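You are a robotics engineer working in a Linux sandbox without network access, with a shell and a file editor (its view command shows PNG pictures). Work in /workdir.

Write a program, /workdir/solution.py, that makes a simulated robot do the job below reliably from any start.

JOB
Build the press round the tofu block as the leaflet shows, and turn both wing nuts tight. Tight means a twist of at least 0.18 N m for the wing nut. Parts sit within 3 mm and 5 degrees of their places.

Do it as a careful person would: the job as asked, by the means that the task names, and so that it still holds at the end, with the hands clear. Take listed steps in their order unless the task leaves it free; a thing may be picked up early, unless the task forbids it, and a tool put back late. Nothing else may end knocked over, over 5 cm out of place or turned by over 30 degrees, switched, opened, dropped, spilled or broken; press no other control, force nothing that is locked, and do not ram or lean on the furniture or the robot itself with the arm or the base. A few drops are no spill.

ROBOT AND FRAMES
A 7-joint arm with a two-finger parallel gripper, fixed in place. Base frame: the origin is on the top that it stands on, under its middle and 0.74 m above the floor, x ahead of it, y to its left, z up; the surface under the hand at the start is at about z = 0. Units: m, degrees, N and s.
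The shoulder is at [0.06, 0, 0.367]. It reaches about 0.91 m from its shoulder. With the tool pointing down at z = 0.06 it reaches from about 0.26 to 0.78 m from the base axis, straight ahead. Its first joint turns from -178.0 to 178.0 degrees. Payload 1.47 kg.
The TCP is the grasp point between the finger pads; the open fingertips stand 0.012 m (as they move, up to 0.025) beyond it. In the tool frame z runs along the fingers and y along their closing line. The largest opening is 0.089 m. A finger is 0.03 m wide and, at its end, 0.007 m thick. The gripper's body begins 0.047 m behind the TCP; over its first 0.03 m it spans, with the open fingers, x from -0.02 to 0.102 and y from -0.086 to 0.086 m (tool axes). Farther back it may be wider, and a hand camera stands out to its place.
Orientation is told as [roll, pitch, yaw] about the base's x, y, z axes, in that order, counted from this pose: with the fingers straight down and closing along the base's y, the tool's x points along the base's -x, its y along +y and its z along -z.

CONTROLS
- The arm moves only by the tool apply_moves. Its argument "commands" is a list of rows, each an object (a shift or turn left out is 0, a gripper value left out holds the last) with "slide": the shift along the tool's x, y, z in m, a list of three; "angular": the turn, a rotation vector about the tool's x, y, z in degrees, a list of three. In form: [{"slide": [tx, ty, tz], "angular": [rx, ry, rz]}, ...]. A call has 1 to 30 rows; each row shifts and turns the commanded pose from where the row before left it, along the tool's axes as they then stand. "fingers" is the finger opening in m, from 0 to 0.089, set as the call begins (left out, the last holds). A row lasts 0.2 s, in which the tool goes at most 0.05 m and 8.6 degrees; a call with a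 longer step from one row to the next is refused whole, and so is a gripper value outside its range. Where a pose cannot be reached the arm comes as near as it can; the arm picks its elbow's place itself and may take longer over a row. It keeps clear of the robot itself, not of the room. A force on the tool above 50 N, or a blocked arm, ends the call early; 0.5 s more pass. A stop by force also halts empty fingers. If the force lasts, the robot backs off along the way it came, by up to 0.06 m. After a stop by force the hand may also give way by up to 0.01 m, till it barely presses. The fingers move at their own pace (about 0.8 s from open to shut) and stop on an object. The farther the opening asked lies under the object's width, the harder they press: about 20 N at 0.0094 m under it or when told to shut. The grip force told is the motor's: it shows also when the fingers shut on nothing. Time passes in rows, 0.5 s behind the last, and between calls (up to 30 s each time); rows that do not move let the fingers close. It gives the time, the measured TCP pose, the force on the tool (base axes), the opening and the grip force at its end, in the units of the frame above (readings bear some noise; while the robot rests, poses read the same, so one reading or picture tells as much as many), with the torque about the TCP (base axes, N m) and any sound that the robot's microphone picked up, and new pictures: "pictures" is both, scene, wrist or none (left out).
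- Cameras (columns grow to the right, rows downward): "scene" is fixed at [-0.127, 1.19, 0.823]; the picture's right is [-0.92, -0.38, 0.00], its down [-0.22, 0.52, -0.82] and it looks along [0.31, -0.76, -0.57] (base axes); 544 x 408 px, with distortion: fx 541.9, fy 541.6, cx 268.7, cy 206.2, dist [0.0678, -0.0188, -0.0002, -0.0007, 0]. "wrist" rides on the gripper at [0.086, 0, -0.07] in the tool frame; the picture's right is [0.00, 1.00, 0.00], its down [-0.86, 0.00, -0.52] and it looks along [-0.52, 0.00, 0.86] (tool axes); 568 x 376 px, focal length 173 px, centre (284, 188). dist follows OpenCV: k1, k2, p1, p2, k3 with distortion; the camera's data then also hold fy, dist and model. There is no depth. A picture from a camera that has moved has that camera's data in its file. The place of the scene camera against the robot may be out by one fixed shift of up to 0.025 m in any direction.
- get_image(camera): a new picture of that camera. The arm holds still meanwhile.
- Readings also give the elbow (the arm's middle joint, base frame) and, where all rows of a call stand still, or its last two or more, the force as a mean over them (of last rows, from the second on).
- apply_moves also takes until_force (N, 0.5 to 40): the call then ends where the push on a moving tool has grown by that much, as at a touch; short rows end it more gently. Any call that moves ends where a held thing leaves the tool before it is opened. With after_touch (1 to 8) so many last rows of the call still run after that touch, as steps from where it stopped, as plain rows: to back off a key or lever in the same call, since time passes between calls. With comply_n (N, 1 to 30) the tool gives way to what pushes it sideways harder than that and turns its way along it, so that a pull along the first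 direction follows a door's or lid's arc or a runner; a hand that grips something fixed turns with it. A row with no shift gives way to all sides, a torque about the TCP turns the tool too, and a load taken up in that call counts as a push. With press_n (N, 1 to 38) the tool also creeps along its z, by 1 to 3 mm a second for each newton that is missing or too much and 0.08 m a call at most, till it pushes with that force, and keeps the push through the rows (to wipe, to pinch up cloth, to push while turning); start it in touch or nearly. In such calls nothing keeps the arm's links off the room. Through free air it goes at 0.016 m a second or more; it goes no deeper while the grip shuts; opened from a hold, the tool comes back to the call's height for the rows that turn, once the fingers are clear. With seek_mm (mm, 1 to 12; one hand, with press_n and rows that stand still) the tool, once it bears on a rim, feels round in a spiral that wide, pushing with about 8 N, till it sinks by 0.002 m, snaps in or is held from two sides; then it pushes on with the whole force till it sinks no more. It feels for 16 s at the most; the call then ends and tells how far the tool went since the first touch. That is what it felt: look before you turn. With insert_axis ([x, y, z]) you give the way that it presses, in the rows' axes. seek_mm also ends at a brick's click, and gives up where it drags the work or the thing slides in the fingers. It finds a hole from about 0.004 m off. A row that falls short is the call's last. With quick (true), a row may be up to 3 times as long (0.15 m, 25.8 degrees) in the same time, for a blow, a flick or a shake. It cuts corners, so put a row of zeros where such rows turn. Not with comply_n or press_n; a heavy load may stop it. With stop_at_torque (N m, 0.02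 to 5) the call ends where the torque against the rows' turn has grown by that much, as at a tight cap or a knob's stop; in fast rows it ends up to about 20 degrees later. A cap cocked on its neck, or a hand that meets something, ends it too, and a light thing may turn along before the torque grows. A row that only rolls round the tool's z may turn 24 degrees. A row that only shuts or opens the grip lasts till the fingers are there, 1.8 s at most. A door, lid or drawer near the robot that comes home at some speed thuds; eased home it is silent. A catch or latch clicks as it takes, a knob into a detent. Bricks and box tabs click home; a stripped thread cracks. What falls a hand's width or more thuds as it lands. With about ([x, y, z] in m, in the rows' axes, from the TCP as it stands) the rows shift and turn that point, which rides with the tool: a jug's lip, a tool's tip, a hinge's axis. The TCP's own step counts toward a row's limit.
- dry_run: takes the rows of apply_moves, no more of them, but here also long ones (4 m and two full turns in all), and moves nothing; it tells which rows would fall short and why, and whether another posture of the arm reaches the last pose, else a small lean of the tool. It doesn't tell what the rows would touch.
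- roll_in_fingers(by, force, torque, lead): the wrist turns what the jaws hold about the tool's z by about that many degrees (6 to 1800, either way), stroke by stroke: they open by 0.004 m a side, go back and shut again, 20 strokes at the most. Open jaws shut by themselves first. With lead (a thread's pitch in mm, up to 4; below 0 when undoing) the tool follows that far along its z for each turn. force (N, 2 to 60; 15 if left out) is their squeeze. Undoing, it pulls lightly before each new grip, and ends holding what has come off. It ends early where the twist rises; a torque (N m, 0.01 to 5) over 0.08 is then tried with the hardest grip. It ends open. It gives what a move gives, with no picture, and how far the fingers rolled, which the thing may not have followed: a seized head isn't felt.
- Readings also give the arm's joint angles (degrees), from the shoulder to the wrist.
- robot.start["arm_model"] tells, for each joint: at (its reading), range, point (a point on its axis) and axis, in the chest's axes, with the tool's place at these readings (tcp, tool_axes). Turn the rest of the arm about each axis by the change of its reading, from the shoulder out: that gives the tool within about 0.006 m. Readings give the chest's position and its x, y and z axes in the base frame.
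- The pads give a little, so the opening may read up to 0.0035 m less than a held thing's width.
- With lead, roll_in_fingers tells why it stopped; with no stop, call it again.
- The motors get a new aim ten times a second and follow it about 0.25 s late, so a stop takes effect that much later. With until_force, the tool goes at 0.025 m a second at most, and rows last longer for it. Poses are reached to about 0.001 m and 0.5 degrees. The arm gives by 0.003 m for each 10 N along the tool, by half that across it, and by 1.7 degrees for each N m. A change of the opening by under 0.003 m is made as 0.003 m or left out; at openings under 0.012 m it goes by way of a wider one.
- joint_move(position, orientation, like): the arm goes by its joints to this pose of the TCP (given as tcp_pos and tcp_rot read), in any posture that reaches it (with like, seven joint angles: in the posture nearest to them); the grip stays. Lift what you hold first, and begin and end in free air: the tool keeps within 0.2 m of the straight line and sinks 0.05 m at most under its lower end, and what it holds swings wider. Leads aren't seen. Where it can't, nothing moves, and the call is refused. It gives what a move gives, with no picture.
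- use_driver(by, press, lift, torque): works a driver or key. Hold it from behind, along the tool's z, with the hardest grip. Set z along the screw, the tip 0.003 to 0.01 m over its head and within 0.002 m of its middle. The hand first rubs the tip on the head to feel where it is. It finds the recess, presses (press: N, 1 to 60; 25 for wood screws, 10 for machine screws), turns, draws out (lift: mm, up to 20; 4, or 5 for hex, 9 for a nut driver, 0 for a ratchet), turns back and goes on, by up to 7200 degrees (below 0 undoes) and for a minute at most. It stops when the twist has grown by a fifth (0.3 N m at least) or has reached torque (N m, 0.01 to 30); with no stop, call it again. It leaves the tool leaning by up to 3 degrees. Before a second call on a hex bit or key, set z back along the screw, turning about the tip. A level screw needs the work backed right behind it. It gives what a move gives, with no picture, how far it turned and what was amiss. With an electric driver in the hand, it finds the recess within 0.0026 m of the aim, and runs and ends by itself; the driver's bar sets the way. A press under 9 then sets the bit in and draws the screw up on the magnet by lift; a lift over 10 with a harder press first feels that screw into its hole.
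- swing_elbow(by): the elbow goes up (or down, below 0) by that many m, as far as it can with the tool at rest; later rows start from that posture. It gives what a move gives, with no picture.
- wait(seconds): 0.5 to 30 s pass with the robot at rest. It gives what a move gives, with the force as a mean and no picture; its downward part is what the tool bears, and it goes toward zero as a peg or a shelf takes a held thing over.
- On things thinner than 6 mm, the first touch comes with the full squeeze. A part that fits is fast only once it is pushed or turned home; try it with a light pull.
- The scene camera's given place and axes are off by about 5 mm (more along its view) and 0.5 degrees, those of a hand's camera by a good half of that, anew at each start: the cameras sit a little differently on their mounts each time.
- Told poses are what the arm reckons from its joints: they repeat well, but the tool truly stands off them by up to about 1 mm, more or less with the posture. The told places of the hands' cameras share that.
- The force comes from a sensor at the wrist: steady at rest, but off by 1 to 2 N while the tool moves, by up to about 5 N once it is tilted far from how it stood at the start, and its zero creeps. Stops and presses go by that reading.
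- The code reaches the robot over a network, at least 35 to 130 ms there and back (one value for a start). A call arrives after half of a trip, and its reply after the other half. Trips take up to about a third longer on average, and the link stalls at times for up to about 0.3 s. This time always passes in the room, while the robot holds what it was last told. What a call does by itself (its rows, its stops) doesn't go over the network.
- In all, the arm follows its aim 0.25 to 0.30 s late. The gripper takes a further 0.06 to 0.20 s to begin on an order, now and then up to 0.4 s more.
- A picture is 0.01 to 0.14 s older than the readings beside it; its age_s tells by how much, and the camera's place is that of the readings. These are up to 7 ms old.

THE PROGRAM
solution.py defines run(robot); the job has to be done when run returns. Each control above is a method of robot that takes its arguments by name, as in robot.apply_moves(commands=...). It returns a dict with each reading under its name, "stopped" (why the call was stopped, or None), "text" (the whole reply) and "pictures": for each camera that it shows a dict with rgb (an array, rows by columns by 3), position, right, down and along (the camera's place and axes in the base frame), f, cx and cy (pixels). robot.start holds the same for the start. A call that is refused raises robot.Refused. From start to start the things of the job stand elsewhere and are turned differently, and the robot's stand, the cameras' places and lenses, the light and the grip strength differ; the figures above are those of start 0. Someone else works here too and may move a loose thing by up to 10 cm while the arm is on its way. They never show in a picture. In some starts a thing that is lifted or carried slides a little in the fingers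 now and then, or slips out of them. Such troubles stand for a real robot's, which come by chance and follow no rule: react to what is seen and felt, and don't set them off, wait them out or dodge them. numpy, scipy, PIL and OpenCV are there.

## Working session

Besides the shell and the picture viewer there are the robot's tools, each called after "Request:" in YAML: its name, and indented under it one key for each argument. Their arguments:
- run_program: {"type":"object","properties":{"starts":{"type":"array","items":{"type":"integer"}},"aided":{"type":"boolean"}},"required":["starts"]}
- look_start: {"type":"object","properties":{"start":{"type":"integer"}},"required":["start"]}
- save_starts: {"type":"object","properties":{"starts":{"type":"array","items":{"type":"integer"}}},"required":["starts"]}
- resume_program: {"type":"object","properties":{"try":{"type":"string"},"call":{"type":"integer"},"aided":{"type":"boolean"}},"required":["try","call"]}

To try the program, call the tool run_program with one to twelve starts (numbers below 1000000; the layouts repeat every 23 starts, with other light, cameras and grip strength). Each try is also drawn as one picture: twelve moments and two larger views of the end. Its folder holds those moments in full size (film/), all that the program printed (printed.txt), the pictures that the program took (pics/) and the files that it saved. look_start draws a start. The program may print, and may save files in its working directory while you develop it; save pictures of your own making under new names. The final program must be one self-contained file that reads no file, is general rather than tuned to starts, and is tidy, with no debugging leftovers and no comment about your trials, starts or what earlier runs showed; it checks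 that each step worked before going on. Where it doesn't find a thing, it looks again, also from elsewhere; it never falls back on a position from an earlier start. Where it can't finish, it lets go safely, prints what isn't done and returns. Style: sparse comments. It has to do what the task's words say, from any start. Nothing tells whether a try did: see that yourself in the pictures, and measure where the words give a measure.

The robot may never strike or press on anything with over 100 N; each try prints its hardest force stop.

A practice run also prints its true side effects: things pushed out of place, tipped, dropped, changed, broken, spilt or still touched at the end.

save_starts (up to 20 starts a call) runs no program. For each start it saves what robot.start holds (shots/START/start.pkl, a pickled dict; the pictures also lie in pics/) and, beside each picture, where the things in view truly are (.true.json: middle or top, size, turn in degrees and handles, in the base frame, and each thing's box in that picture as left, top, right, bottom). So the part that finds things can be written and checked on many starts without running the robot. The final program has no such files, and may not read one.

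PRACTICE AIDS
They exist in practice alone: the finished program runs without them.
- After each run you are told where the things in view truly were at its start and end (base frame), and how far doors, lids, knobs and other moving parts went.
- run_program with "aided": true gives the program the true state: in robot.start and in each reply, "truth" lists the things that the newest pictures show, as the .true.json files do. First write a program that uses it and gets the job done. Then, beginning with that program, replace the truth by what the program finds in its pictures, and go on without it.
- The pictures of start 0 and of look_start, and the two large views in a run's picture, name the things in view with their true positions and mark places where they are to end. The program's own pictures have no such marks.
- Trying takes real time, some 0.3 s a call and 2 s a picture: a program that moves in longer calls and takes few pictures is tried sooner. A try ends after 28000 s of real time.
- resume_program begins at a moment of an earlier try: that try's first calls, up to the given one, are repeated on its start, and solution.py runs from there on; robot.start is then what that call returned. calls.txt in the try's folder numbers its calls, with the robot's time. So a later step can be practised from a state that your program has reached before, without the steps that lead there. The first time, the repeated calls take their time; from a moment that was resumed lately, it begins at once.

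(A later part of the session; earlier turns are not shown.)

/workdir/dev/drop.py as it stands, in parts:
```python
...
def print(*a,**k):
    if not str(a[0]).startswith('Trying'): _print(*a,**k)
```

Request:
run_program:
  starts: [100,101,102,103,104,105]

```text
start 100: the program ran to its end; ended at 1205 s after 621 calls; force stops 0; side effects: none; picture: runs/056_start100/film.png
truly, at the start (base frame, m): tofu press base middle [0.351, 0.279, 0.07], turned -91.0 degrees; tofu block middle [0.214, 0.039, 0.028], turned -89.0 degrees; long mould side middle [0.198, 0.561, 0.041], turned -90.0 degrees; short mould side middle [0.348, 0.561, 0.037], turned -90.0 degrees; black collar middle [0.277, 0.085, 0.016], turned -13.0 degrees; long mould side middle [0.273, 0.561, 0.041], turned -90.0 degrees; short mould side middle [0.423, 0.562, 0.037], turned -90.0 degrees; black collar middle [0.359, 0.031, 0.016], turned -16.0 degrees; press lid middle [0.255, -0.209, 0.028], turned -51.0 degrees; press bar middle [0.411, -0.033, 0.018], turned -89.0 degrees; wing nut middle [0.462, -0.078, 0.019], turned -127.0 degrees; wing nut middle [0.309, -0.076, 0.019], turned 120.0 degrees; tofu press leaflet middle [0.597, 0.278, 0.133], turned -91.0 degrees; green board middle [0.313, 0.581, 0.011], turned -90.0 degrees
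truly, at the end (base frame, m): tofu press base middle [0.351, 0.278, 0.07], turned -91.0 degrees; long mould side middle [0.315, 0.279, 0.051], turned -91.0 degrees; short mould side middle [0.352, 0.33, 0.055], turned 179.0 degrees; black collar middle [0.349, 0.181, 0.126], turned -135.0 degrees; long mould side middle [0.387, 0.278, 0.051], turned -91.0 degrees; short mould side middle [0.35, 0.226, 0.055], turned -1.0 degrees; black collar middle [0.353, 0.376, 0.126], turned 87.0 degrees; press lid middle [0.351, 0.279, 0.084], turned 89.0 degrees; press bar middle [0.351, 0.278, 0.112], turned -91.0 degrees; wing nut middle [0.349, 0.181, 0.143], turned -129.0 degrees; wing nut middle [0.353, 0.376, 0.143], turned 98.0 degrees; tofu press leaflet middle [0.597, 0.278, 0.133], turned -91.0 degrees; teal board middle [0.311, -0.034, 0.005], turned -89.0 degrees; green board middle [0.313, 0.581, 0.011], turned -90.0 degrees
Trying again: the wing nut isn't in the fingers.
Trying again: the wing nut isn't in the fingers.
Trying again: the wing nut isn't in the fingers.
Trying again: the wing nut isn't in the fingers.
The press is built and both wing nuts are tight.

start 101: the program ran to its end; ended at 1105 s after 556 calls; force stops 0; side effects: none; picture: runs/056_start101/film.png
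truly, at the start (base frame, m): tofu press base middle [0.283, 0.301, 0.07], turned -106.0 degrees; tofu block middle [0.227, 0.089, 0.028], turned 175.0 degrees; long mould side middle [0.199, 0.601, 0.041], turned -90.0 degrees; short mould side middle [0.349, 0.601, 0.037], turned -90.0 degrees; black collar middle [0.367, 0.104, 0.016], turned 176.0 degrees; long mould side middle [0.274, 0.601, 0.041], turned -90.0 degrees; short mould side middle [0.424, 0.601, 0.037], turned -90.0 degrees; black collar middle [0.268, -0.064, 0.016], turned 9.0 degrees; press lid middle [0.21, -0.121, 0.03], turned -87.0 degrees; press bar middle [0.435, -0.058, 0.018], turned 132.0 degrees; wing nut middle [0.314, -0.087, 0.021], turned -87.0 degrees; wing nut middle [0.411, -0.201, 0.019], turned 103.0 degrees; green board middle [0.314, 0.621, 0.011], turned -90.0 degrees
truly, at the end (base frame, m): tofu press base middle [0.283, 0.3, 0.07], turned -106.0 degrees; long mould side middle [0.249, 0.31, 0.051], turned -106.0 degrees; short mould side middle [0.298, 0.351, 0.055], turned 164.0 degrees; black collar middle [0.31, 0.395, 0.126], turned 21.0 degrees; long mould side middle [0.318, 0.291, 0.051], turned -106.0 degrees; short mould side middle [0.269, 0.25, 0.055], turned -16.0 degrees; black collar middle [0.256, 0.207, 0.126], turned -55.0 degrees; press lid middle [0.284, 0.3, 0.084], turned -106.0 degrees; press bar middle [0.283, 0.299, 0.112], turned -106.0 degrees; wing nut middle [0.31, 0.395, 0.143], turned -83.0 degrees; wing nut middle [0.256, 0.206, 0.143], turned -58.0 degrees; teal board middle [0.302, -0.047, 0.005], turned -87.0 degrees; tofu press leaflet middle [0.595, 0.31, 0.133], turned -92.0 degrees
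Trying again: the tofu isn't in the fingers.
The press is built and both wing nuts are tight.

start 102: the program ran to its end; ended at 1236 s after 625 calls; force stops 0; side effects: none; picture: runs/056_start102/film.png
truly, at the start (base frame, m): tofu press base middle [0.337, 0.166, 0.07], turned -172.0 degrees; tofu block middle [0.236, -0.048, 0.028], turned 123.0 degrees; long mould side middle [0.198, 0.52, 0.041], turned -90.0 degrees; short mould side middle [0.348, 0.52, 0.037], turned -90.0 degrees; black collar middle [0.319, 0.02, 0.016], turned 110.0 degrees; long mould side middle [0.273, 0.52, 0.041], turned -90.0 degrees; short mould side middle [0.423, 0.52, 0.037], turned -90.0 degrees; black collar middle [0.492, -0.077, 0.006], turned -91.0 degrees; press lid middle [0.215, -0.252, 0.03], turned -16.0 degrees; press bar middle [0.384, -0.172, 0.018], turned 78.0 degrees; wing nut middle [0.27, -0.183, 0.019], turned -150.0 degrees; wing nut middle [0.453, -0.198, 0.019], turned 6.0 degrees; tofu press leaflet middle [0.596, 0.216, 0.133], turned -92.0 degrees; green board middle [0.313, 0.54, 0.011], turned -90.0 degrees
truly, at the end (base frame, m): tofu press base middle [0.337, 0.164, 0.07], turned -172.0 degrees; long mould side middle [0.341, 0.128, 0.051], turned -172.0 degrees; short mould side middle [0.388, 0.171, 0.055], turned 98.0 degrees; black collar middle [0.433, 0.178, 0.126], turned 56.0 degrees; long mould side middle [0.332, 0.199, 0.051], turned -172.0 degrees; short mould side middle [0.285, 0.156, 0.055], turned 98.0 degrees; black collar middle [0.24, 0.15, 0.126], turned 22.0 degrees; press lid middle [0.337, 0.164, 0.084], turned 8.0 degrees; press bar middle [0.337, 0.163, 0.112], turned -172.0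 degrees; wing nut middle [0.434, 0.178, 0.143], turned 74.0 degrees; wing nut middle [0.24, 0.15, 0.143], turned -48.0 degrees; teal board middle [0.299, -0.125, 0.005], turned -94.0 degrees; tofu press leaflet middle [0.596, 0.216, 0.133], turned -92.0 degrees; green board middle [0.313, 0.54, 0.011], turned -90.0 degrees
The press is built and both wing nuts are tight.

start 103: the program ran to its end; ended at 1199 s after 584 calls; force stops 0; side effects: none; picture: runs/056_start103/film.png
truly, at the start (base frame, m): tofu press base middle [0.335, 0.282, 0.07], turned -83.0 degrees; tofu block middle [0.237, 0.062, 0.028], turned 129.0 degrees; long mould side middle [0.198, 0.57, 0.041], turned -90.0 degrees; short mould side middle [0.348, 0.57, 0.037], turned -90.0 degrees; black collar middle [0.347, 0.06, 0.016], turned -40.0 degrees; long mould side middle [0.273, 0.57, 0.041], turned -90.0 degrees; short mould side middle [0.423, 0.57, 0.037], turned -90.0 degrees; black collar middle [0.453, 0.008, 0.016], turned -112.0 degrees; press lid middle [0.22, -0.09, 0.03], turned -80.0 degrees; press bar middle [0.404, -0.03, 0.018], turned -92.0 degrees; wing nut middle [0.315, -0.019, 0.019], turned 45.0 degrees; wing nut middle [0.478, -0.059, 0.009], turned 127.0 degrees; tofu press leaflet middle [0.595, 0.32, 0.133], turned -91.0 degrees; teal board middle [0.304, -0.027, 0.005], turned -92.0 degrees
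truly, at the end (base frame, m): tofu press base middle [0.335, 0.282, 0.07], turned -84.0 degrees; long mould side middle [0.299, 0.278, 0.051], turned -83.0 degrees; short mould side middle [0.33, 0.334, 0.055], turned -173.0 degrees; black collar middle [0.345, 0.184, 0.126], turned -102.0 degrees; long mould side middle [0.371, 0.286, 0.051], turned -83.0 degrees; short mould side middle [0.341, 0.23, 0.055], turned 6.0 degrees; black collar middle [0.325, 0.379, 0.126], turned 62.0 degrees; press lid middle [0.336, 0.282, 0.084], turned -83.0 degrees; press bar middle [0.335, 0.283, 0.112], turned -84.0 degrees; wing nut middle [0.346, 0.184, 0.143], turned -88.0 degrees; wing nut middle [0.324, 0.379, 0.143], turned 89.0 degrees; teal board middle [0.303, -0.027, 0.005], turned -92.0 degrees; tofu press leaflet middle [0.595, 0.32, 0.133], turned -91.0 degrees
Trying again: the wing nut isn't in the fingers.
Trying again: the wing nut isn't in the fingers.
Trying again: the wing nut isn't in the fingers.
The press is built and both wing nuts are tight.

start 104: the program ran to its end; ended at 1329 s after 645 calls; force stops 0; side effects: none; picture: runs/056_start104/film.png
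truly, at the start (base frame, m): tofu press base middle [0.302, 0.333, 0.07], turned -89.0 degrees; tofu block middle [0.208, 0.104, 0.028], turned -89.0 degrees; long mould side middle [0.198, 0.62, 0.041], turned -90.0 degrees; short mould side middle [0.348, 0.62, 0.037], turned -90.0 degrees; black collar middle [0.273, 0.112, 0.016], turned -173.0 degrees; long mould side middle [0.273, 0.62, 0.041], turned -90.0 degrees; short mould side middle [0.423, 0.62, 0.037], turned -90.0 degrees; black collar middle [0.456, 0.059, 0.016], turned 22.0 degrees; press lid middle [0.235, -0.077, 0.03], turned 34.0 degrees; press bar middle [0.404, 0.031, 0.018], turned -89.0 degrees; wing nut middle [0.461, -0.063, 0.019], turned 126.0 degrees; wing nut middle [0.362, -0.139, 0.009], turned 105.0 degrees; tofu press leaflet middle [0.59, 0.388, 0.133], turned -90.0 degrees
truly, at the end (base frame, m): tofu press base middle [0.299, 0.333, 0.07], turned -90.0 degrees; long mould side middle [0.263, 0.333, 0.051], turned -90.0 degrees; short mould side middle [0.299, 0.385, 0.055], turned 180.0 degrees; black collar middle [0.299, 0.236, 0.126], turned -111.0 degrees; long mould side middle [0.335, 0.333, 0.051], turned -90.0 degrees; short mould side middle [0.299, 0.281, 0.055], turned 0.0 degrees; black collar middle [0.299, 0.431, 0.126], turned 36.0 degrees; press lid middle [0.299, 0.333, 0.084], turned 90.0 degrees; press bar middle [0.3, 0.333, 0.112], turned 90.0 degrees; wing nut middle [0.299, 0.431, 0.143], turned 100.0 degrees; wing nut middle [0.3, 0.235, 0.143], turned -34.0 degrees; teal board middle [0.304, 0.03, 0.005], turned -89.0 degrees; tofu press leaflet middle [0.59, 0.388, 0.133], turned -90.0 degrees
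Trying again: the wing nut isn't in the fingers.
Trying again: the wing nut isn't in the fingers.
Trying again: the wing nut isn't in the fingers.
Trying again: the wing nut isn't in the fingers.
Trying again: the wing nut isn't in the fingers.
The press is built and both wing nuts are tight.

start 105: the program ran to its end; ended at 1131 s after 587 calls; force stops 0; side effects: none; picture: runs/056_start105/film.png
truly, at the start (base frame, m): tofu press base middle [0.332, 0.298, 0.07], turned -87.0 degrees; tofu block middle [0.196, 0.033, 0.028], turned -90.0 degrees; long mould side middle [0.198, 0.592, 0.041], turned -89.0 degrees; short mould side middle [0.348, 0.594, 0.037], turned -89.0 degrees; black collar middle [0.297, 0.101, 0.016], turned 170.0 degrees; long mould side middle [0.273, 0.593, 0.041], turned -89.0 degrees; short mould side middle [0.423, 0.594, 0.037], turned -89.0 degrees; black collar middle [0.301, -0.001, 0.016], turned -90.0 degrees; press lid middle [0.229, -0.131, 0.03], turned -8.0 degrees; press bar middle [0.44, -0.09, 0.018], turned -67.0 degrees; wing nut middle [0.31, -0.038, 0.019], turned 11.0 degrees; wing nut middle [0.331, -0.183, 0.019], turned 64.0 degrees; tofu press leaflet middle [0.595, 0.295, 0.133], turned -91.0 degrees
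truly, at the end (base frame, m): tofu press base middle [0.331, 0.298, 0.07], turned -87.0 degrees; long mould side middle [0.295, 0.296, 0.051], turned -87.0 degrees; short mould side middle [0.329, 0.35, 0.055], turned 3.0 degrees; black collar middle [0.326, 0.396, 0.126], turned -100.0 degrees; long mould side middle [0.367, 0.3, 0.051], turned -87.0 degrees; short mould side middle [0.334, 0.246, 0.055], turned 3.0 degrees; black collar middle [0.336, 0.2, 0.126], turned -88.0 degrees; press lid middle [0.332, 0.298, 0.084], turned -87.0 degrees; press bar middle [0.331, 0.299, 0.112], turned 93.0 degrees; wing nut middle [0.326, 0.396, 0.143], turned -94.0 degrees; wing nut middle [0.336, 0.2, 0.143], turned -127.0 degrees; tofu press leaflet middle [0.595, 0.295, 0.133], turned -91.0 degrees; teal board middle [0.291, -0.041, 0.005], turned -90.0 degrees
The press is built and both wing nuts are tight.
```

```bash
cd /workdir && cp -r src tmp/src_056 && ls runs/056_start100 && head -5 runs/056_start100/calls.txt && wc -l runs/056_start100/calls.txt && sed -n 250,420p runs/056_start100/calls.txt | cut -c1-170
```

```text
calls.txt
film
film.png
pics
printed.txt
solution.py
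1 0.8 s apply_moves
2 2.5 s joint_move
3 2.5 s get_image
4 4.1 s joint_move
5 4.1 s get_image
610 runs/056_start100/calls.txt
250 441.8 s apply_moves
251 445.1 s joint_move
252 447.2 s joint_move
253 448.0 s apply_moves
254 449.8 s apply_moves
255 449.8 s get_image
256 452.6 s apply_moves
257 452.7 s get_image
258 453.9 s apply_moves
259 456.1 s apply_moves
260 458.0 s apply_moves
261 458.8 s apply_moves
262 460.0 s apply_moves
263 461.6 s apply_moves
264 461.6 s get_image
265 463.3 s apply_moves
266 465.2 s joint_move
267 467.1 s joint_move
268 468.2 s joint_move
269 470.9 s joint_move
270 471.0 s get_image
271 472.2 s apply_moves
272 473.3 s apply_moves
273 473.4 s get_image
274 474.6 s apply_moves
275 477.7 s apply_moves
276 481.6 s apply_moves
277 482.8 s apply_moves
278 484.1 s apply_moves
279 484.2 s get_image
280 486.2 s apply_moves
281 488.8 s joint_move
282 490.4 s apply_moves
283 490.4 s get_image
284 494.1 s apply_moves
285 494.2 s get_image
286 496.9 s apply_moves
287 499.8 s apply_moves
288 501.5 s apply_moves
289 502.3 s apply_moves
290 503.5 s apply_moves
291 505.1 s apply_moves
292 505.1 s get_image
293 506.4 s apply_moves
294 508.8 s apply_moves
295 510.0 s apply_moves
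296 515.8 s joint_move
297 515.9 s get_image
298 520.1 s joint_move
299 520.2 s get_image
300 531.2 s joint_move
301 533.8 s joint_move
302 535.4 s apply_moves
303 535.4 s get_image
304 538.5 s apply_moves
305 538.5 s get_image
306 540.2 s apply_moves
307 543.3 s apply_moves
308 545.1 s apply_moves
309 545.9 s apply_moves
310 547.0 s apply_moves
311 548.6 s apply_moves
312 548.7 s get_image
313 549.9 s apply_moves
314 552.3 s apply_moves
315 553.7 s apply_moves
316 556.9 s joint_move
317 559.2 s joint_move
318 559.4 s get_image
319 565.1 s joint_move
320 565.1 s get_image
321 572.5 s joint_move
322 574.8 s joint_move
323 576.3 s apply_moves
324 576.4 s get_image
325 579.4 s apply_moves
326 579.5 s get_image
327 581.1 s apply_moves
328 584.1 s apply_moves
329 585.9 s apply_moves
330 586.7 s apply_moves
331 588.3 s apply_moves
332 589.9 s apply_moves
333 589.9 s get_image
334 591.1 s apply_moves
335 593.5 s apply_moves
336 594.9 s apply_moves
337 597.7 s joint_move
338 603.6 s joint_move
339 604.8 s joint_move
340 604.9 s get_image
341 610.5 s joint_move
342 610.5 s get_image
343 621.2 s joint_move
344 622.9 s apply_moves
345 623.0 s get_image
346 625.8 s apply_moves
347 625.9 s get_image
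348 627.3 s apply_moves
349 630.5 s apply_moves
350 631.6 s apply_moves
351 633.2 s apply_moves
352 633.3 s get_image
353 635.2 s apply_moves
354 637.2 s apply_moves
355 640.3 s joint_move
356 641.8 s joint_move
357 642.9 s joint_move
358 643.9 s joint_move
359 645.5 s joint_move
360 647.4 s joint_move
361 648.9 s joint_move
362 650.9 s joint_move
363 651.6 s apply_moves
364 651.7 s get_image
365 653.0 s apply_moves
366 654.2 s apply_moves
367 654.3 s get_image
368 655.6 s apply_moves
369 658.5 s apply_moves
370 661.1 s apply_moves
371 662.2 s apply_moves
372 663.1 s apply_moves
373 664.3 s apply_moves
374 666.0 s apply_moves
375 667.0 s apply_moves
376 668.5 s apply_moves
377 676.7 s apply_moves
378 680.3 s apply_moves
379 681.7 s apply_moves
380 684.3 s apply_moves
381 685.1 s apply_moves
382 686.7 s apply_moves
383 694.1 s apply_moves
384 697.8 s apply_moves
385 699.1 s apply_moves
386 701.7 s apply_moves
387 702.5 s apply_moves
388 703.9 s apply_moves
389 711.7 s apply_moves
390 715.3 s apply_moves
391 716.7 s apply_moves
392 719.4 s apply_moves
393 720.1 s apply_moves
394 721.5 s apply_moves
395 731.7 s apply_moves
396 735.3 s apply_moves
397 736.5 s apply_moves
398 739.1 s apply_moves
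399 739.9 s apply_moves
400 741.3 s apply_moves
401 750.3 s apply_moves
402 754.0 s apply_moves
403 755.3 s apply_moves
404 757.9 s apply_moves
405 758.7 s apply_moves
406 760.3 s apply_moves
407 769.3 s apply_moves
408 772.9 s apply_moves
409 774.3 s apply_moves
410 777.0 s apply_moves
411 777.8 s apply_moves
412 779.8 s apply_moves
413 789.2 s apply_moves
414 793.2 s apply_moves
415 794.6 s apply_moves
416 797.2 s apply_moves
417 798.0 s apply_moves
418 799.8 s apply_moves
419 806.4 s apply_moves
420 812.0 s apply_moves
```

View /workdir/runs/056_start100/film.png

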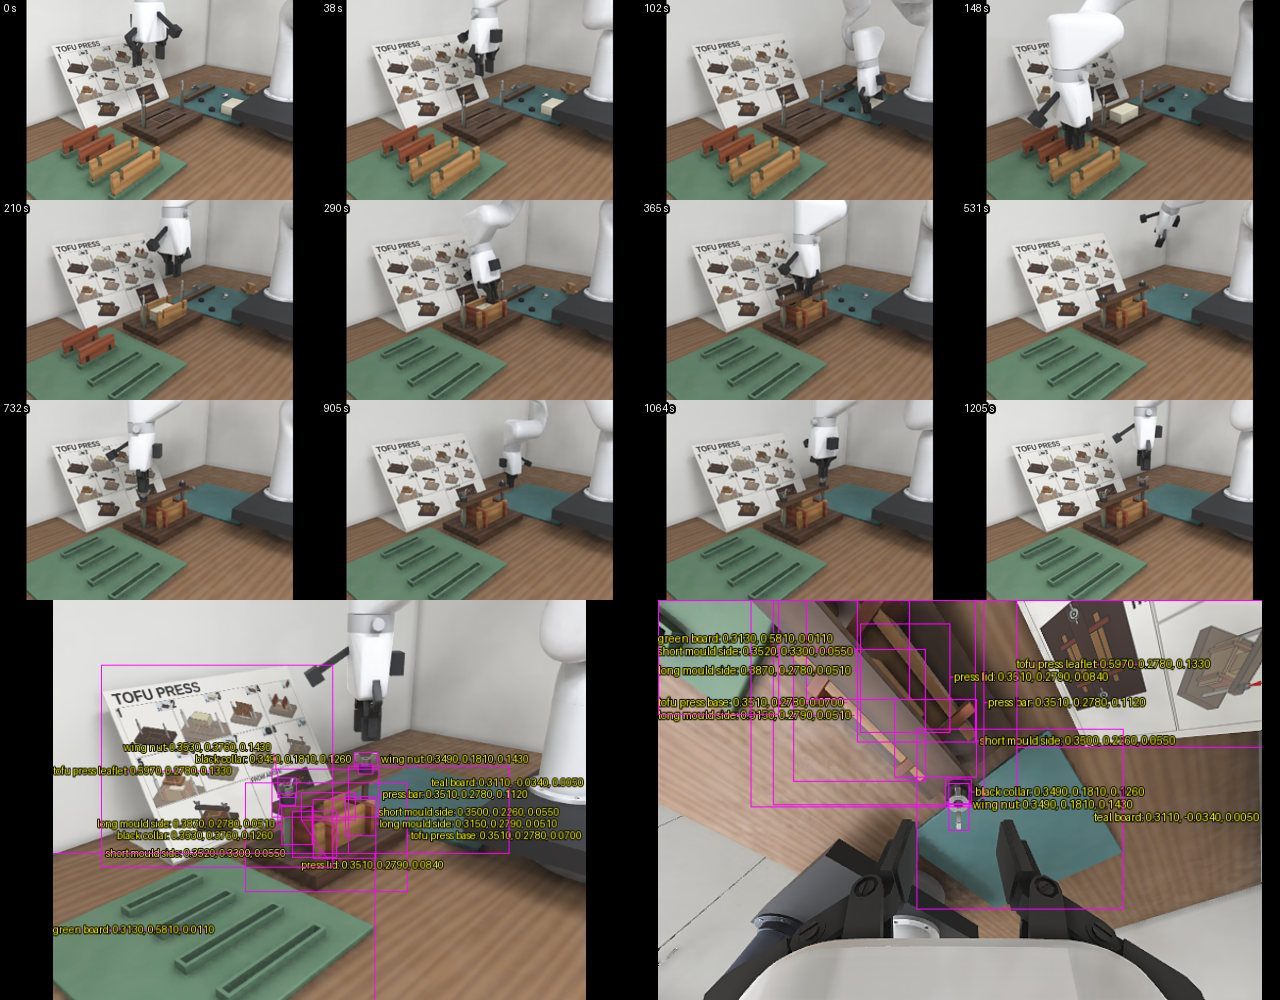

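```bash
cd /workdir && ls runs/056_start100/pics | grep png | sed -n 50,75p | tr '\n' ' '; awk '/get_image/{n++; if($1>280 && $1<356) print n, $0}' runs/056_start100/calls.txt; cat dev/rv.py
```

```text
219_wrist.png 224_wrist.png 227_wrist.png 235_wrist.png 239_wrist.png 241_wrist.png 247_wrist.png 250_wrist.png 253_wrist.png 261_wrist.png 266_wrist.png 268_wrist.png 273_wrist.png 276_wrist.png 279_wrist.png 287_wrist.png 294_wrist.png 296_wrist.png 303_wrist.png 313_wrist.png 316_wrist.png 322_wrist.png 326_wrist.png 328_wrist.png 336_wrist.png 341_wrist.png 70 283 490.4 s get_image
71 285 494.2 s get_image
72 292 505.1 s get_image
73 297 515.9 s get_image
74 299 520.2 s get_image
75 303 535.4 s get_image
76 305 538.5 s get_image
77 312 548.7 s get_image
78 318 559.4 s get_image
79 320 565.1 s get_image
80 324 576.4 s get_image
81 326 579.5 s get_image
82 333 589.9 s get_image
83 340 604.9 s get_image
84 342 610.5 s get_image
85 345 623.0 s get_image
86 347 625.9 s get_image
87 352 633.3 s get_image
from v import *
BYNAME={k.name:k for k in list(SEATS)+[BASE]}
def rviews(run): return pickle.load(open(sorted(glob.glob(f'/workdir/runs/{run}*/views.pkl'))[0] if '_' not in run else f'/workdir/runs/{run.replace("_","_start")}/views.pkl','rb'))
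def mk(x): return View(dict(rgb=cv2.imdecode(x['png'],1),f=x['f'],cx=x['c'][0],cy=x['c'][1]),Pose(*x['cam']),Pose(*x['tool']),x['w'])
def items(x,key='after'): return [(BYNAME[n],Pose(p,R)) for n,p,R,h in x.get(key) or x['before'] or []]
if __name__=='__main__':
    ims=[]; sc=float(sys.argv[1])
    for a in sys.argv[2:]:
        if not a.lstrip('-').isdigit() or a.startswith('0') and len(a)>1: V=rviews(a); continue
        x=V[abs(int(a))]; im=draw(mk(x),[] if a[0]=='-' else items(x),sc); cv2.putText(im,a,(3,18),0,0.6,(0,0,255),2); ims.append(im)
    cv2.imwrite('/workdir/tmp/n.png',tile(ims,1 if len(ims)==1 else 2 if len(ims)<=4 or sc>1 else 3))
```

```bash
cd /workdir && cat > dev/pv.py <<'E'
import sys,glob,cv2,numpy as np
run=sys.argv[1].replace('_','_start'); fs=sorted(glob.glob(f'/workdir/runs/{run}/pics/*wrist.png'))
print(len(fs),[f.split('/')[-1][:3] for f in fs][-40:])
ims=[]
for a in sys.argv[2:]:
    f=fs[int(a)]; im=cv2.imread(f)[120:330,170:400]; im=cv2.resize(im,None,fx=1.7,fy=1.7,interpolation=cv2.INTER_CUBIC); cv2.putText(im,a+' '+f.split('/')[-1][:3],(3,18),0,0.6,(0,0,255),2); ims.append(im)
while len(ims)%3: ims.append(ims[0]*0)
cv2.imwrite('/workdir/tmp/n.png',np.vstack([np.hstack(ims[i:i+3]) for i in range(0,len(ims),3)]))
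E
ls runs/056_start100/pics | head -8; grep -c get_image runs/056_start100/calls.txt; python3 dev/pv.py 056_100 70 71 72 75 76 77 80 81 82
```

```text
000_scene.json
000_scene.png
000_wrist.json
000_wrist.png
003_wrist.json
003_wrist.png
005_wrist.json
005_wrist.png
105
106 ['303', '313', '316', '322', '326', '328', '336', '341', '343', '348', '350', '357', '364', '366', '370', '372', '380', '387', '389', '393', '395', '400', '418', '422', '520', '523', '525', '536', '539', '542', '544', '551', '557', '560', '565', '567', '572', '578', '581', '676']
```

View /workdir/tmp/n.png

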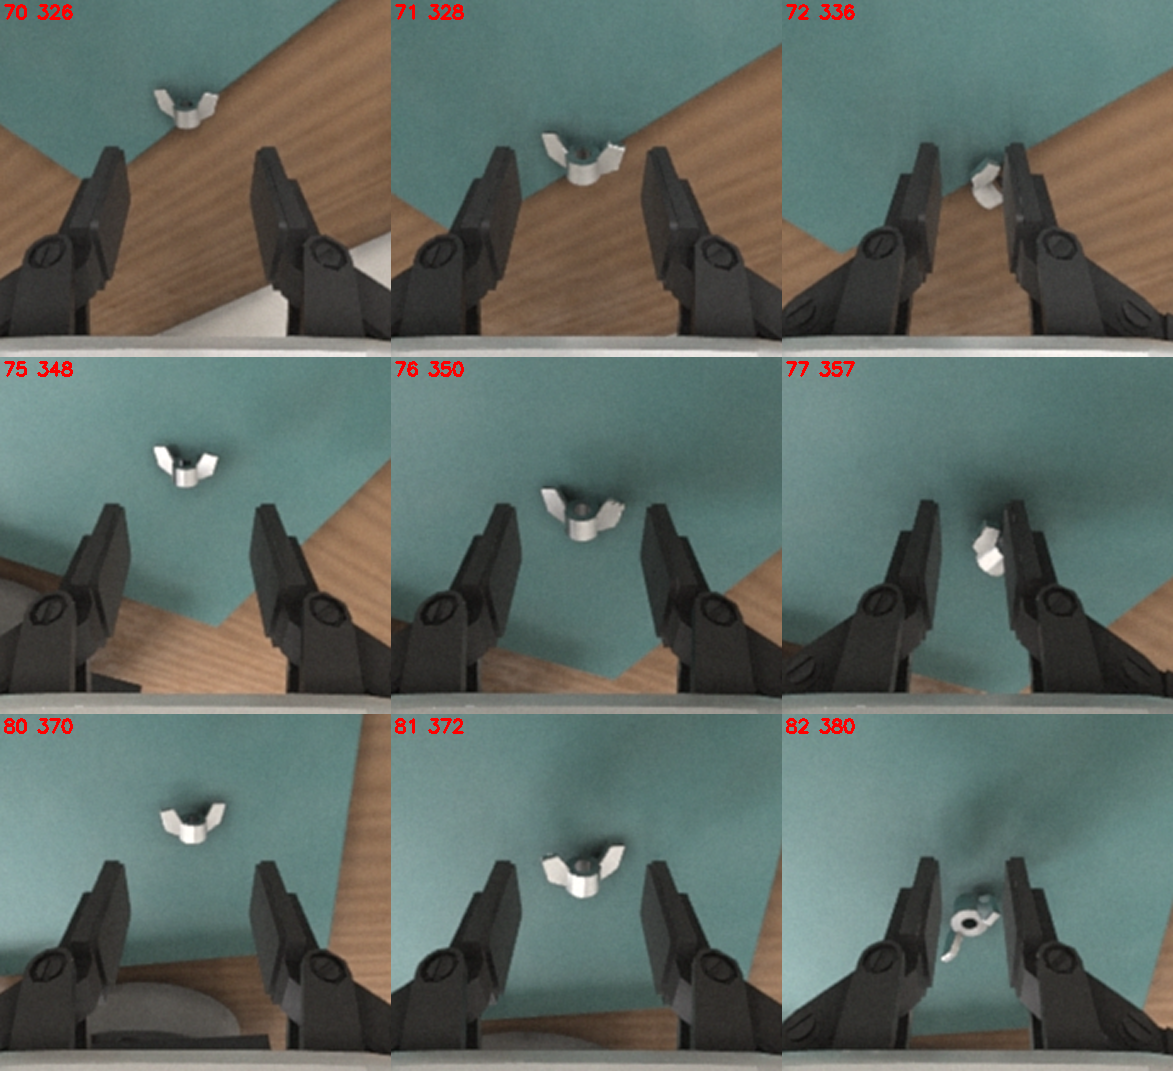

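```bash
cd /workdir && cat src/f_plan.py; diff tmp/src_055/f_plan.py src/f_plan.py
```

```text
# ---------------------------------------------------------------- choosing grasps

CRUISE = 0.21
CLOSE_IN = 0.17  # the reach at which the hand gets in the way of the arm's own column
LEVEL = 30  # the tilt up to which a part counts as upright
RIGHTS_ITSELF = {NUT: 32, COLLAR: 40, TOFU: 48, BAR: 52, LID: 56}  # the tilt from which a part falls upright
STOP, SHOVE, SHAKY = 12, 1.5, 5  # the costs of putting a part down anew, of pushing it aside and of a doubtful grip
WARY, BOLD = 0.2, 0.04  # the distance to keep from the leaflet and the wall, as a share of the height
LAST_RESORT = 100  # the cost of a shove that only makes room
WRIST_SKIN = unit(np.vstack([box(1, 1, 1), np.eye(3), -np.eye(3)])) * 0.065


def overhead(tool, z=CRUISE):
    """The pose at the travelling height from which the tool comes down to a pose."""
    return Pose(around_shoulder(heading(tool.p - SHOULDER), min(reach_of(tool.p), 0.66), max(z, tool.p[2])), tool.R)


class Room:
    """The things on the bench as upright blocks, to keep the hand clear of them."""

    def __init__(self, bench, but=None, caution=WARY):
        self.bench, self.caution, self.blocks = bench, caution, []
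        self.slopes = [thing for thing in bench.fixtures if thing.kind is BACKDROP]
        for kind, pose in bench.things(but):
            for piece in [] if kind is BACKDROP else [kind.corners] if kind is NUT else kind.pieces:
                middle, size, yaw = cv2.minAreaRect(np.float32(pose(piece)[:, :2]))
                top = Pose([*middle, pose(piece)[:, 2].max()], turn(Z, yaw))
                self.blocks.append((top.inv(), np.array([*size, 0]) / 2))

    def gap(self, points, enough=0.015):
        """The least distance of the points from any thing, up to enough."""
        middle, extent = (points.min(0) + points.max(0)) / 2, np.linalg.norm(np.ptp(points[:, :2], axis=0)) / 2
        for frame, half in self.blocks:
            if np.linalg.norm(frame(middle)[:2]) < extent + half.sum() + enough:
                local = frame(points[points[:, 2] < enough - frame.p[2]])
                local[:, :2] = np.abs(local[:, :2])
                enough = np.linalg.norm(np.maximum(local - half, 0), axis=1).min(initial=enough)
        margins = points[:, 2] * self.caution
        return min([enough] + [(kind.distance(pose.inv()(points)) - margins).min() for kind, pose in self.slopes])

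    def cost(self, tool, *openings):
        """How awkward a pose of the hand is; infinite where it can't be taken."""
        joints, strain = posture(tool)
        if strain >= 1 or reach_of(tool.p - 0.33 * tool.z) > max(0.52, reach_of(tool.p) + 0.13):
            return np.inf
        wrist = WRIST_SKIN - WRIST[0] * Z - WRIST[1] * turn(Z, -joints[6])[:, 0]
        points = tool(np.vstack([finger_skin(round(opening / MM)) for opening in openings] + [HOUSING, wrist]))
        low = points[points[:, 2] < 0.012]
        gap = self.gap(points)
        if gap < 1.5 * MM or np.any(low[:, 2] < self.bench.floor(low, MM) - 0.5 * MM):
            return np.inf
        return 2 * strain ** 6 + (4 * MM / gap) ** 1.5 + (CLOSE_IN / reach_of(tool.p - 0.15 * tool.z)) ** 12


class Grasp:
    """A pose of the tool on a part, in the part's frame. A direct one is fit for bringing the part to its seat."""

    def __init__(self, tool, width, play, cost, direct):
        self.tool, self.width, self.opening = tool, width * MM, (width + play) * MM
        self.cost, self.direct = cost, direct


class Shove(Grasp):
    """The pose from which the shut fingers move a part along a stroke, which is given in the base frame.

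    They push it from behind, or drag it by bearing on its top."""

    def __init__(self, tool, stroke, cost, drag):
        super().__init__(tool, 0, 0, SHOVE + cost, False)
        self.stroke, self.drag = stroke, drag


def pinch(point, camera_side, width, depth, pitch=0, lean=0):
    """The tool with its fingertips depth mm beyond a point, at an opening of width mm."""
    R = pointing_down(point, camera_side).R @ turn(X, lean) @ turn(Y, pitch)
    return Pose(point - R[:, 2] * (fingertip(width * MM) - depth * MM), R)


@functools.cache
def upright_grasps(kind):
    def family(width, play, depths, pitches=(0,), shifts=(0,), sides=(0, 180), extra=0.0):
        for side, depth, pitch, shift in itertools.product(sides, depths, pitches, shifts):
            cost = extra + min((pitch / 25) ** 2, abs(pitch) / 20) + abs(shift) / 25 + (depths[0] - depth) / 8
            point = kind.high * Z + turn(Z, side) @ X * shift * MM
            direct = kind is not NUT or pitch == shift == 0
            yield Grasp(pinch(point, side, width, depth, pitch), width, play, cost, direct)

    if kind is TOFU:
        by_the_ends = [family(87.5, 1.5, (28 - abs(pitch) / 10,), (pitch,), (-pitch / 6,), (90, 270), 2)
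                       for pitch in range(-50, 51, 5)]
        return [*family(55, 12, (28,), (0, -10, 10, -20, 20, 30), (0, -10, 10)), *itertools.chain(*by_the_ends)]
    if kind is LONG_SIDE:
        shifts = 0, -15, 15, -30, 30
        return [*family(10, 12, (14,), shifts=shifts), *family(10, 12, (11.5,), (-12, 12), shifts, extra=0.2)]
    if kind is SHORT_SIDE:
        return [*family(10, 10, (10,), (-20, 20, -26, 26), (0, -4, 4, -8, 8))]
    if kind is LID:
        return [*family(26, 14, (18, 13), (0, -15, 15, -30, 30)),
                *family(56, 14, (18, 13), (0, -15, 15, -30, 30), sides=(90, 270), extra=0.5)]
    if kind is BAR:
        return [*family(30, 14, (13, 10), (0, -10, 10), (0, -15, 15, -30, 30))]
    if kind is COLLAR:
        return [*family(24, 12, (10,), shifts=(0, -7, 7), sides=range(0, 360, 15)),
                *family(24, 12, (8,), (-10, 10), sides=range(0, 360, 15), extra=0.5)]
    return [*family(42, 12, (18, 13, 9), (0, -15, 15), (0, -8, 8), sides=(90, 270))]


def closing_lines(kind, pose):
    """The lines along which the fingers could close on a part, each with whether it runs diagonally."""
    if kind in (NUT, COLLAR):
        start = heading(pose.z if LEVEL < pose.tilt < 180 - LEVEL else pose.x)
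        return [(yaw % 180 > 0, turn(Z, start + yaw) @ Y) for yaw in range(0, 360, 15)]
    return [(False, sign * axis) for axis in pose.R.T for sign in SIGNS if abs(axis[2]) < 0.75]


def rate_pinch(points, flat_faces):
    """How two pads meet a part whose surface points are given in mm from the middle of the fingertips.

    Returns a cost for meeting it askew, at a slope or barely, the middle of the grip and its width."""
    def between_pads(margin):
        return points[(np.abs(points[:, 0]) < 15 + margin) & (points[:, 2] < max(margin, -1))]

    within = between_pads(-2)
    if len(within) < 10 or np.ptp(within[:, 1]) > 78 or points[np.abs(points[:, 0]) < 35, 2].min() < -62:
        return np.inf, 0, 0
    near, far = (within[y > y.max() - 0.7][:, ::2] for y in (within[:, 1], -within[:, 1]))
    width = np.ptp(within[:, 1])
    skew = np.degrees(np.arctan2(np.linalg.norm(near.mean(0) - far.mean(0)), width))
    slope = np.ptp(between_pads(2)[:, 1]) - width
    barely = 8 / min(len(near), len(far)) if flat_faces else np.abs([near[:, 0].mean(), far[:, 0].mean()]).max() / 12
    return (skew / 15) ** 2 + (slope / 1.5) ** 2 + barely ** 4, within[:, 1].max() - width / 2, width


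def lying_grasps(kind, pose, floor):
    """Grasps on a part however it lies."""
    surface, small = pose(kind.surface), kind in (NUT, COLLAR)
    shifts = np.arange(-20, 21, 4) * MM if small else np.linspace(-0.9, 0.9, 13) * kind.radius
    pitches = (0, -15, 15) if small else range(-60, 61, 15)
    for (diagonal, line), shift in itertools.product(closing_lines(kind, pose), shifts):
        up = unit(Z - line * line[2])
        frame = Pose(pose.p, np.stack([np.cross(line, up), line, up], 1)) @ Pose(shift * X)
        column = frame.inv()(surface)
        column = column[np.abs(column[:, 0]) < 15 * MM]
        if not len(column) or np.ptp(column[:, 1]) > 0.095:
            continue
        low, high = column.min(0), column.max(0)
        level = max(low[2] - 6 * MM, high[2] - {COLLAR: 18, TOFU: 28, BAR: 22}.get(kind, 45) * MM)
        for pitch in pitches:
            tips = frame @ pointing_down(Z * (level + 15 * MM * np.sin(np.radians(abs(pitch)))), 0)
            tips = tips @ Pose(R=turn(Y, pitch))
            corners = tips(box(15, (low[1] / MM - 12, low[1] / MM, high[1] / MM, high[1] / MM + 12), (0,)))
            tips = tips.shifted(up * max(0, (floor(corners, 2 * MM) - corners[:, 2]).max()) / up[2])
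            cost, middle, width = rate_pinch(tips.inv()(surface) / MM, not small)
            if cost < 8:
                tool = pose.inv() @ tips @ Pose([0, middle * MM, -fingertip(width * MM)])
                shaky = diagonal or (small and width * MM < 1.8 * kind.high[0])
                cost += 2 * SHAKY * shaky + abs(shift) / 0.05 + (pitch / (8 if small else 60)) ** 2
                yield Grasp(tool, width, 10, cost, False)


def ways_down(kind, grasp):
    """How a part held so can be put down to advantage: what that costs, which of its directions is up when it is
    let go, and which is up once it has come to rest."""
    halfway = {LONG_SIDE: (X, -X), SHORT_SIDE: (X, -X), NUT: (Y, -Y)}.get(kind, ())
    stances = [(0, Z)] + [(0, -Z)] * (kind in REVERSIBLE) + [(STOP, up) for up in halfway]
    hand = grasp.tool(np.vstack([finger_skin(round(grasp.width / MM)), HOUSING]))
    for cost, up in stances:
        slant, most = angle_between(up, -grasp.tool.z), 0 if cost else RIGHTS_ITSELF.get(kind, 0)
        tipped = [(tilt, turn(np.cross(grasp.tool.z, up), tilt) @ up)
                  for tilt in range(0, most + 1, 4) if 0 <= slant - tilt < 75]
        clear = [(cost + tilt / 10 + ((slant - tilt) / 60) ** 4, tip, up) for tilt, tip in tipped
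                 if (hand @ tip).min() > (kind.corners @ tip).min() - 2 * MM]
        yield from sorted(clear, key=first)[:5]


class Planner:
    """Finds how to take a part so that it gets to one of its seats, if need be by way of a stop on the bench.

    It shuns the poses of the tool that have led to mishaps."""

    def __init__(self, bench, thing, mishaps=(), caution=WARY):
        self.bench, self.thing, self.kind, self.room = bench, thing, thing.kind, Room(bench, thing, caution)
        self.mishaps, self.best_seat = mishaps, functools.cache(self._best_seat)

    def distrust(self, tool):
        return 4 * sum(bad.angle(tool) < 8 and bad.distance(tool) < 0.01 for bad in self.mishaps)

    def hand_cost(self, tool, *openings):
        return self.room.cost(tool, *openings) + self.distrust(tool)

    def _best_seat(self, grasp):
        """The cost and the pose of the easiest free seat for a part held so."""
        turns = range(0, 360, 15 if self.kind in (COLLAR, NUT) else 180)
        stroke = [Pose(R=turn(Z, yaw)) @ grasp.tool for yaw in ((0, -90, -180) if self.kind is NUT else (0,))]
        seats = self.bench.seats_under(self.thing) or self.bench.free_seats(self.kind)
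        poses = [seat @ Pose(R=turn(Z, yaw)) for seat in seats for yaw in turns]
        costs = [max(self.hand_cost(self.bench.base.pose @ pose @ tool, grasp.opening) for tool in stroke)
                 for pose in poses]
        return min(costs), poses[np.argmin(costs)]

    def spots(self):
        """Level, empty places on and between the boards, nearby and at an easy reach."""
        corners = np.vstack([pose(kind.corners) for kind, pose in self.bench.boards + [self.bench.base]])
        area = cv2.convexHull(np.float32(corners[:, :2]))
        scored = []
        for spot in level_grid(self.bench.base.pose.p, 0, 0.025, 24).reshape(-1, 3):
            levels = self.bench.floor(spot + circle(0, 45, 0, 12))
            if cv2.pointPolygonTest(area, spot[:2], False) > 0 and levels.min() == levels.max() < 0.02:
                gap, way = self.room.gap(spot[None], 0.15), np.linalg.norm((spot - self.thing.pose.p)[:2])
                score = gap - abs(reach_of(spot) - 0.4) / 2 - way / 6
                scored += [(score, Pose(spot + levels[0] * Z))] * int(gap > 0.035)
        return [pose.p for _, pose in itertools.islice(apart(scored, 0.06), 4 if self.kind.radius < 0.03 else 8)]

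    def fits_there(self, pose):
        points = pose(self.kind.surface[::3])
        return np.ptp(self.bench.floor(points)) == 0 and self.room.gap(points) > 0.012

    def best_grasp(self, pose, bias=lambda tool: 0, best=np.inf):
        """The cost and the grasp that is best for the part at a pose."""
        def onward(grasp):
            seated = self.best_seat(grasp)[0] if grasp.direct else np.inf
            if seated < STOP:
                return seated
            unturned = STOP + 2 if self.kind in RIGHTS_ITSELF else 3 * STOP
            return min(seated, STOP + min(map(first, ways_down(self.kind, grasp)), default=unturned))

        chosen, upright = None, upright_grasps(self.kind) if pose.tilt < 2 * LEVEL else []
        for least, choice in (0, upright), (STOP, lying_grasps(self.kind, pose, self.bench.floor)):
            if least >= best:
                break
            for cost, grasp in sorted(((grasp.cost + bias(pose @ grasp.tool), grasp) for grasp in choice), key=first):
                if cost + least >= best:
                    break
                cost += 0 if grasp.direct else onward(grasp)
                if cost < best:
                    cost += self.hand_cost(pose @ grasp.tool, grasp.width, grasp.opening)
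                if cost < best and grasp.direct:
                    cost += onward(grasp)
                if cost < best:
                    best, chosen = cost, grasp
        return best, chosen

    def shoves(self, pose, lane, length):
        """The ways in which the fingers can move the part along a lane's x axis."""
        ahead = (lane.inv() @ pose)(self.kind.surface)
        ahead = ahead[np.abs(ahead[:, 1]) < 17 * MM]
        for side in -90, 0, 90, 180:
            fingers = pinch(0 * Z, side, 0, 0)(finger_skin(0))
            sole = fingers[fingers[:, 2] < MM]
            back = ahead[:, 0].min() - fingers[fingers[:, 2] < ahead[:, 2].max(), 0].max() - 4 * MM
            floor = max(self.bench.floor(lane(sole + x * X), 2 * MM).max() for x in (back, back + 1.5 * length))
            for lift in 1.5 * MM, 14 * MM:
                met = ahead[ahead[:, 2] > floor + lift + 3 * MM, 0]
                if len(met):
                    tool = pose.inv() @ lane @ pinch(np.array([back, 0, floor + lift]), side, 0, 0)
                    stroke = lane.x * (met.min() - sole[:, 0].max() - back + length)
                    yield Shove(tool, stroke, (side % 180 == 0) + 50 * lift, False)
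            for lead in (0, 0.6 * ahead[:, 0].max()) if self.kind not in (NUT, TOFU) else ():
                under = ahead[np.all(np.abs(ahead - lead * X)[:, :2] < sole[:, :2].max(0), axis=1), 2]
                if len(under):
                    tool = pose.inv() @ lane @ pinch(np.array([lead, 0, under.max()]), side, 0, 0)
                    yield Shove(tool, lane.x * length, 0.5, True)

    def slides(self, pose):
        """The free lanes from a pose: how cramped the part would be at each one's end, its pose there, and shoves."""
        kind, floor, surface = self.kind, self.bench.floor, pose(self.kind.surface[::3])
        others = self.bench.things(self.thing)
        least = np.clip(clearance(surface, others) - 1.5 * MM, -4 * MM, MM)
        on_wing_tips = kind is NUT and pose.tilt > 160  # It topples when it is pushed across its wings.
        for yaw in (-105, -90, -75, 75, 90, 105) if on_wing_tips else range(0, 360, 15):
            lane = Pose(pose.p * [1, 1, 0], turn(Z, heading(pose.x) + yaw))
            for length in (0.025, 0.04, 0.06) + (0.085, 0.11, 0.14, 0.17, 0.2) * int(kind.radius > 0.05):
                track = np.vstack([surface + lane.x * (length - short) for short in (0, 0.008, 0.016)])
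                if clearance(track, others) < least or np.any(track[:, 2] < floor(track) - 4 * MM):
                    break
                moved = pose.shifted(lane.x * length)
                end = kind.resting(kind.levelled(moved), floor(moved.p))
                end = end if clearance(end(kind.surface[::3]), others) > 0 else moved
                around = np.vstack([end(kind.corners) + offset for offset in circle(0, 25, 0, 8)])
                cramped = 8 * np.mean(floor(around) > floor(end.p)) - 50 * self.room.gap(around, 0.04)
                cramped += 3 * length ** 0.5 + 10 * max(0, reach_of(end.p) - 0.55)
                yield cramped, end, self.shoves(pose, lane, length)

    def first_move(self, pose, bias=lambda tool: 0):
        """The cost and the best grasp, or a shove where that leads to a surer one and topples nothing."""
        best, chosen = self.best_grasp(pose, bias)
        sound = chosen and chosen.cost + self.distrust(pose @ chosen.tool) < SHAKY and best < 2 * STOP
        if sound or (self.kind in (LONG_SIDE, SHORT_SIDE) and abs(pose.y[2]) < 0.1):
            return best, chosen
        options = [(cramped + shove.cost + bias(pose @ shove.tool) + self.distrust(pose @ shove.tool), shove, end)
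                   for cramped, end, shoves in self.slides(pose) for shove in shoves]
        rated = []
        for _, shove, end in sorted(options, key=first):
            if end in rated or len(rated) >= (4 if best < LAST_RESORT else 24):
                continue
            tool = pose @ shove.tool
            strain = max(self.hand_cost(tool.shifted(share * shove.stroke), 0) for share in (0, 0.5, 1))
            cost = shove.cost + bias(tool) + strain / 2
            if cost < np.inf:
                rated.append(end)
                onward, grasp = self.best_grasp(end, best=best - cost - 0.5)
                cost += onward if grasp else LAST_RESORT + 0.2 / end.distance(pose)
                if cost < best:
                    best, chosen = cost, shove
        if best >= LAST_RESORT and self.room.caution == WARY:
            return Planner(self.bench, self.thing, self.mishaps, BOLD).first_move(pose, bias)
        return best, chosen

    def stop(self, grasp, pose):
        """How to put down a part that is held at a pose, and how it will then rest."""
        ways, as_it_is = list(ways_down(self.kind, grasp)), (0, pose.R[2], pose.R[2])
        for choice in [way for way in ways if way[0] < STOP], [way for way in ways if way[0] >= STOP], [as_it_is]:
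            options = []
            for spot, yaw, (cost, *ups) in itertools.product(self.spots, range(0, 360, 15), choice):
                put = turn(Z, yaw) @ swing(ups[0], Z)
                put, rest = (self.kind.resting(Pose(spot, R), spot[2]) for R in (put, swing(put @ ups[1], Z) @ put))
                if self.fits_there(rest):
                    cost += self.hand_cost(put.shifted(2 * MM * Z) @ grasp.tool, grasp.opening)
                    cost += 2 * put.distance(pose) + put.angle(pose) / 180
                    options.append((cost, put, right_way_up(self.kind, rest)))
            best, chosen = np.inf, None
            for cost, put, rest in sorted(options, key=first)[:20]:
                cost += self.room.cost(overhead(put @ grasp.tool), grasp.opening)
                onward, next_grasp = self.best_grasp(rest, best=best - cost) if cost < best else (0, None)
                if next_grasp:
                    best, chosen = cost + onward, (put, rest)
            if chosen:
                return chosen
        raise Failed(f"there is no place to put the {self.kind.name} down")
9a10
> WARY, BOLD = 0.2, 0.04  # the distance to keep from the leaflet and the wall, as a share of the height
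22,23c23,24
<     def __init__(self, bench, but=None):
<         self.bench, self.blocks = bench, []
---
>     def __init__(self, bench, but=None, caution=WARY):
>         self.bench, self.caution, self.blocks = bench, caution, []
39c40
<         margins = points[:, 2] / 5
---
>         margins = points[:, 2] * self.caution
182,183c183,184
<     def __init__(self, bench, thing, mishaps=()):
<         self.bench, self.thing, self.kind, self.room = bench, thing, thing.kind, Room(bench, thing)
---
>     def __init__(self, bench, thing, mishaps=(), caution=WARY):
>         self.bench, self.thing, self.kind, self.room = bench, thing, thing.kind, Room(bench, thing, caution)
306a308,309
>         if best >= LAST_RESORT and self.room.caution == WARY:
>             return Planner(self.bench, self.thing, self.mishaps, BOLD).first_move(pose, bias)
```

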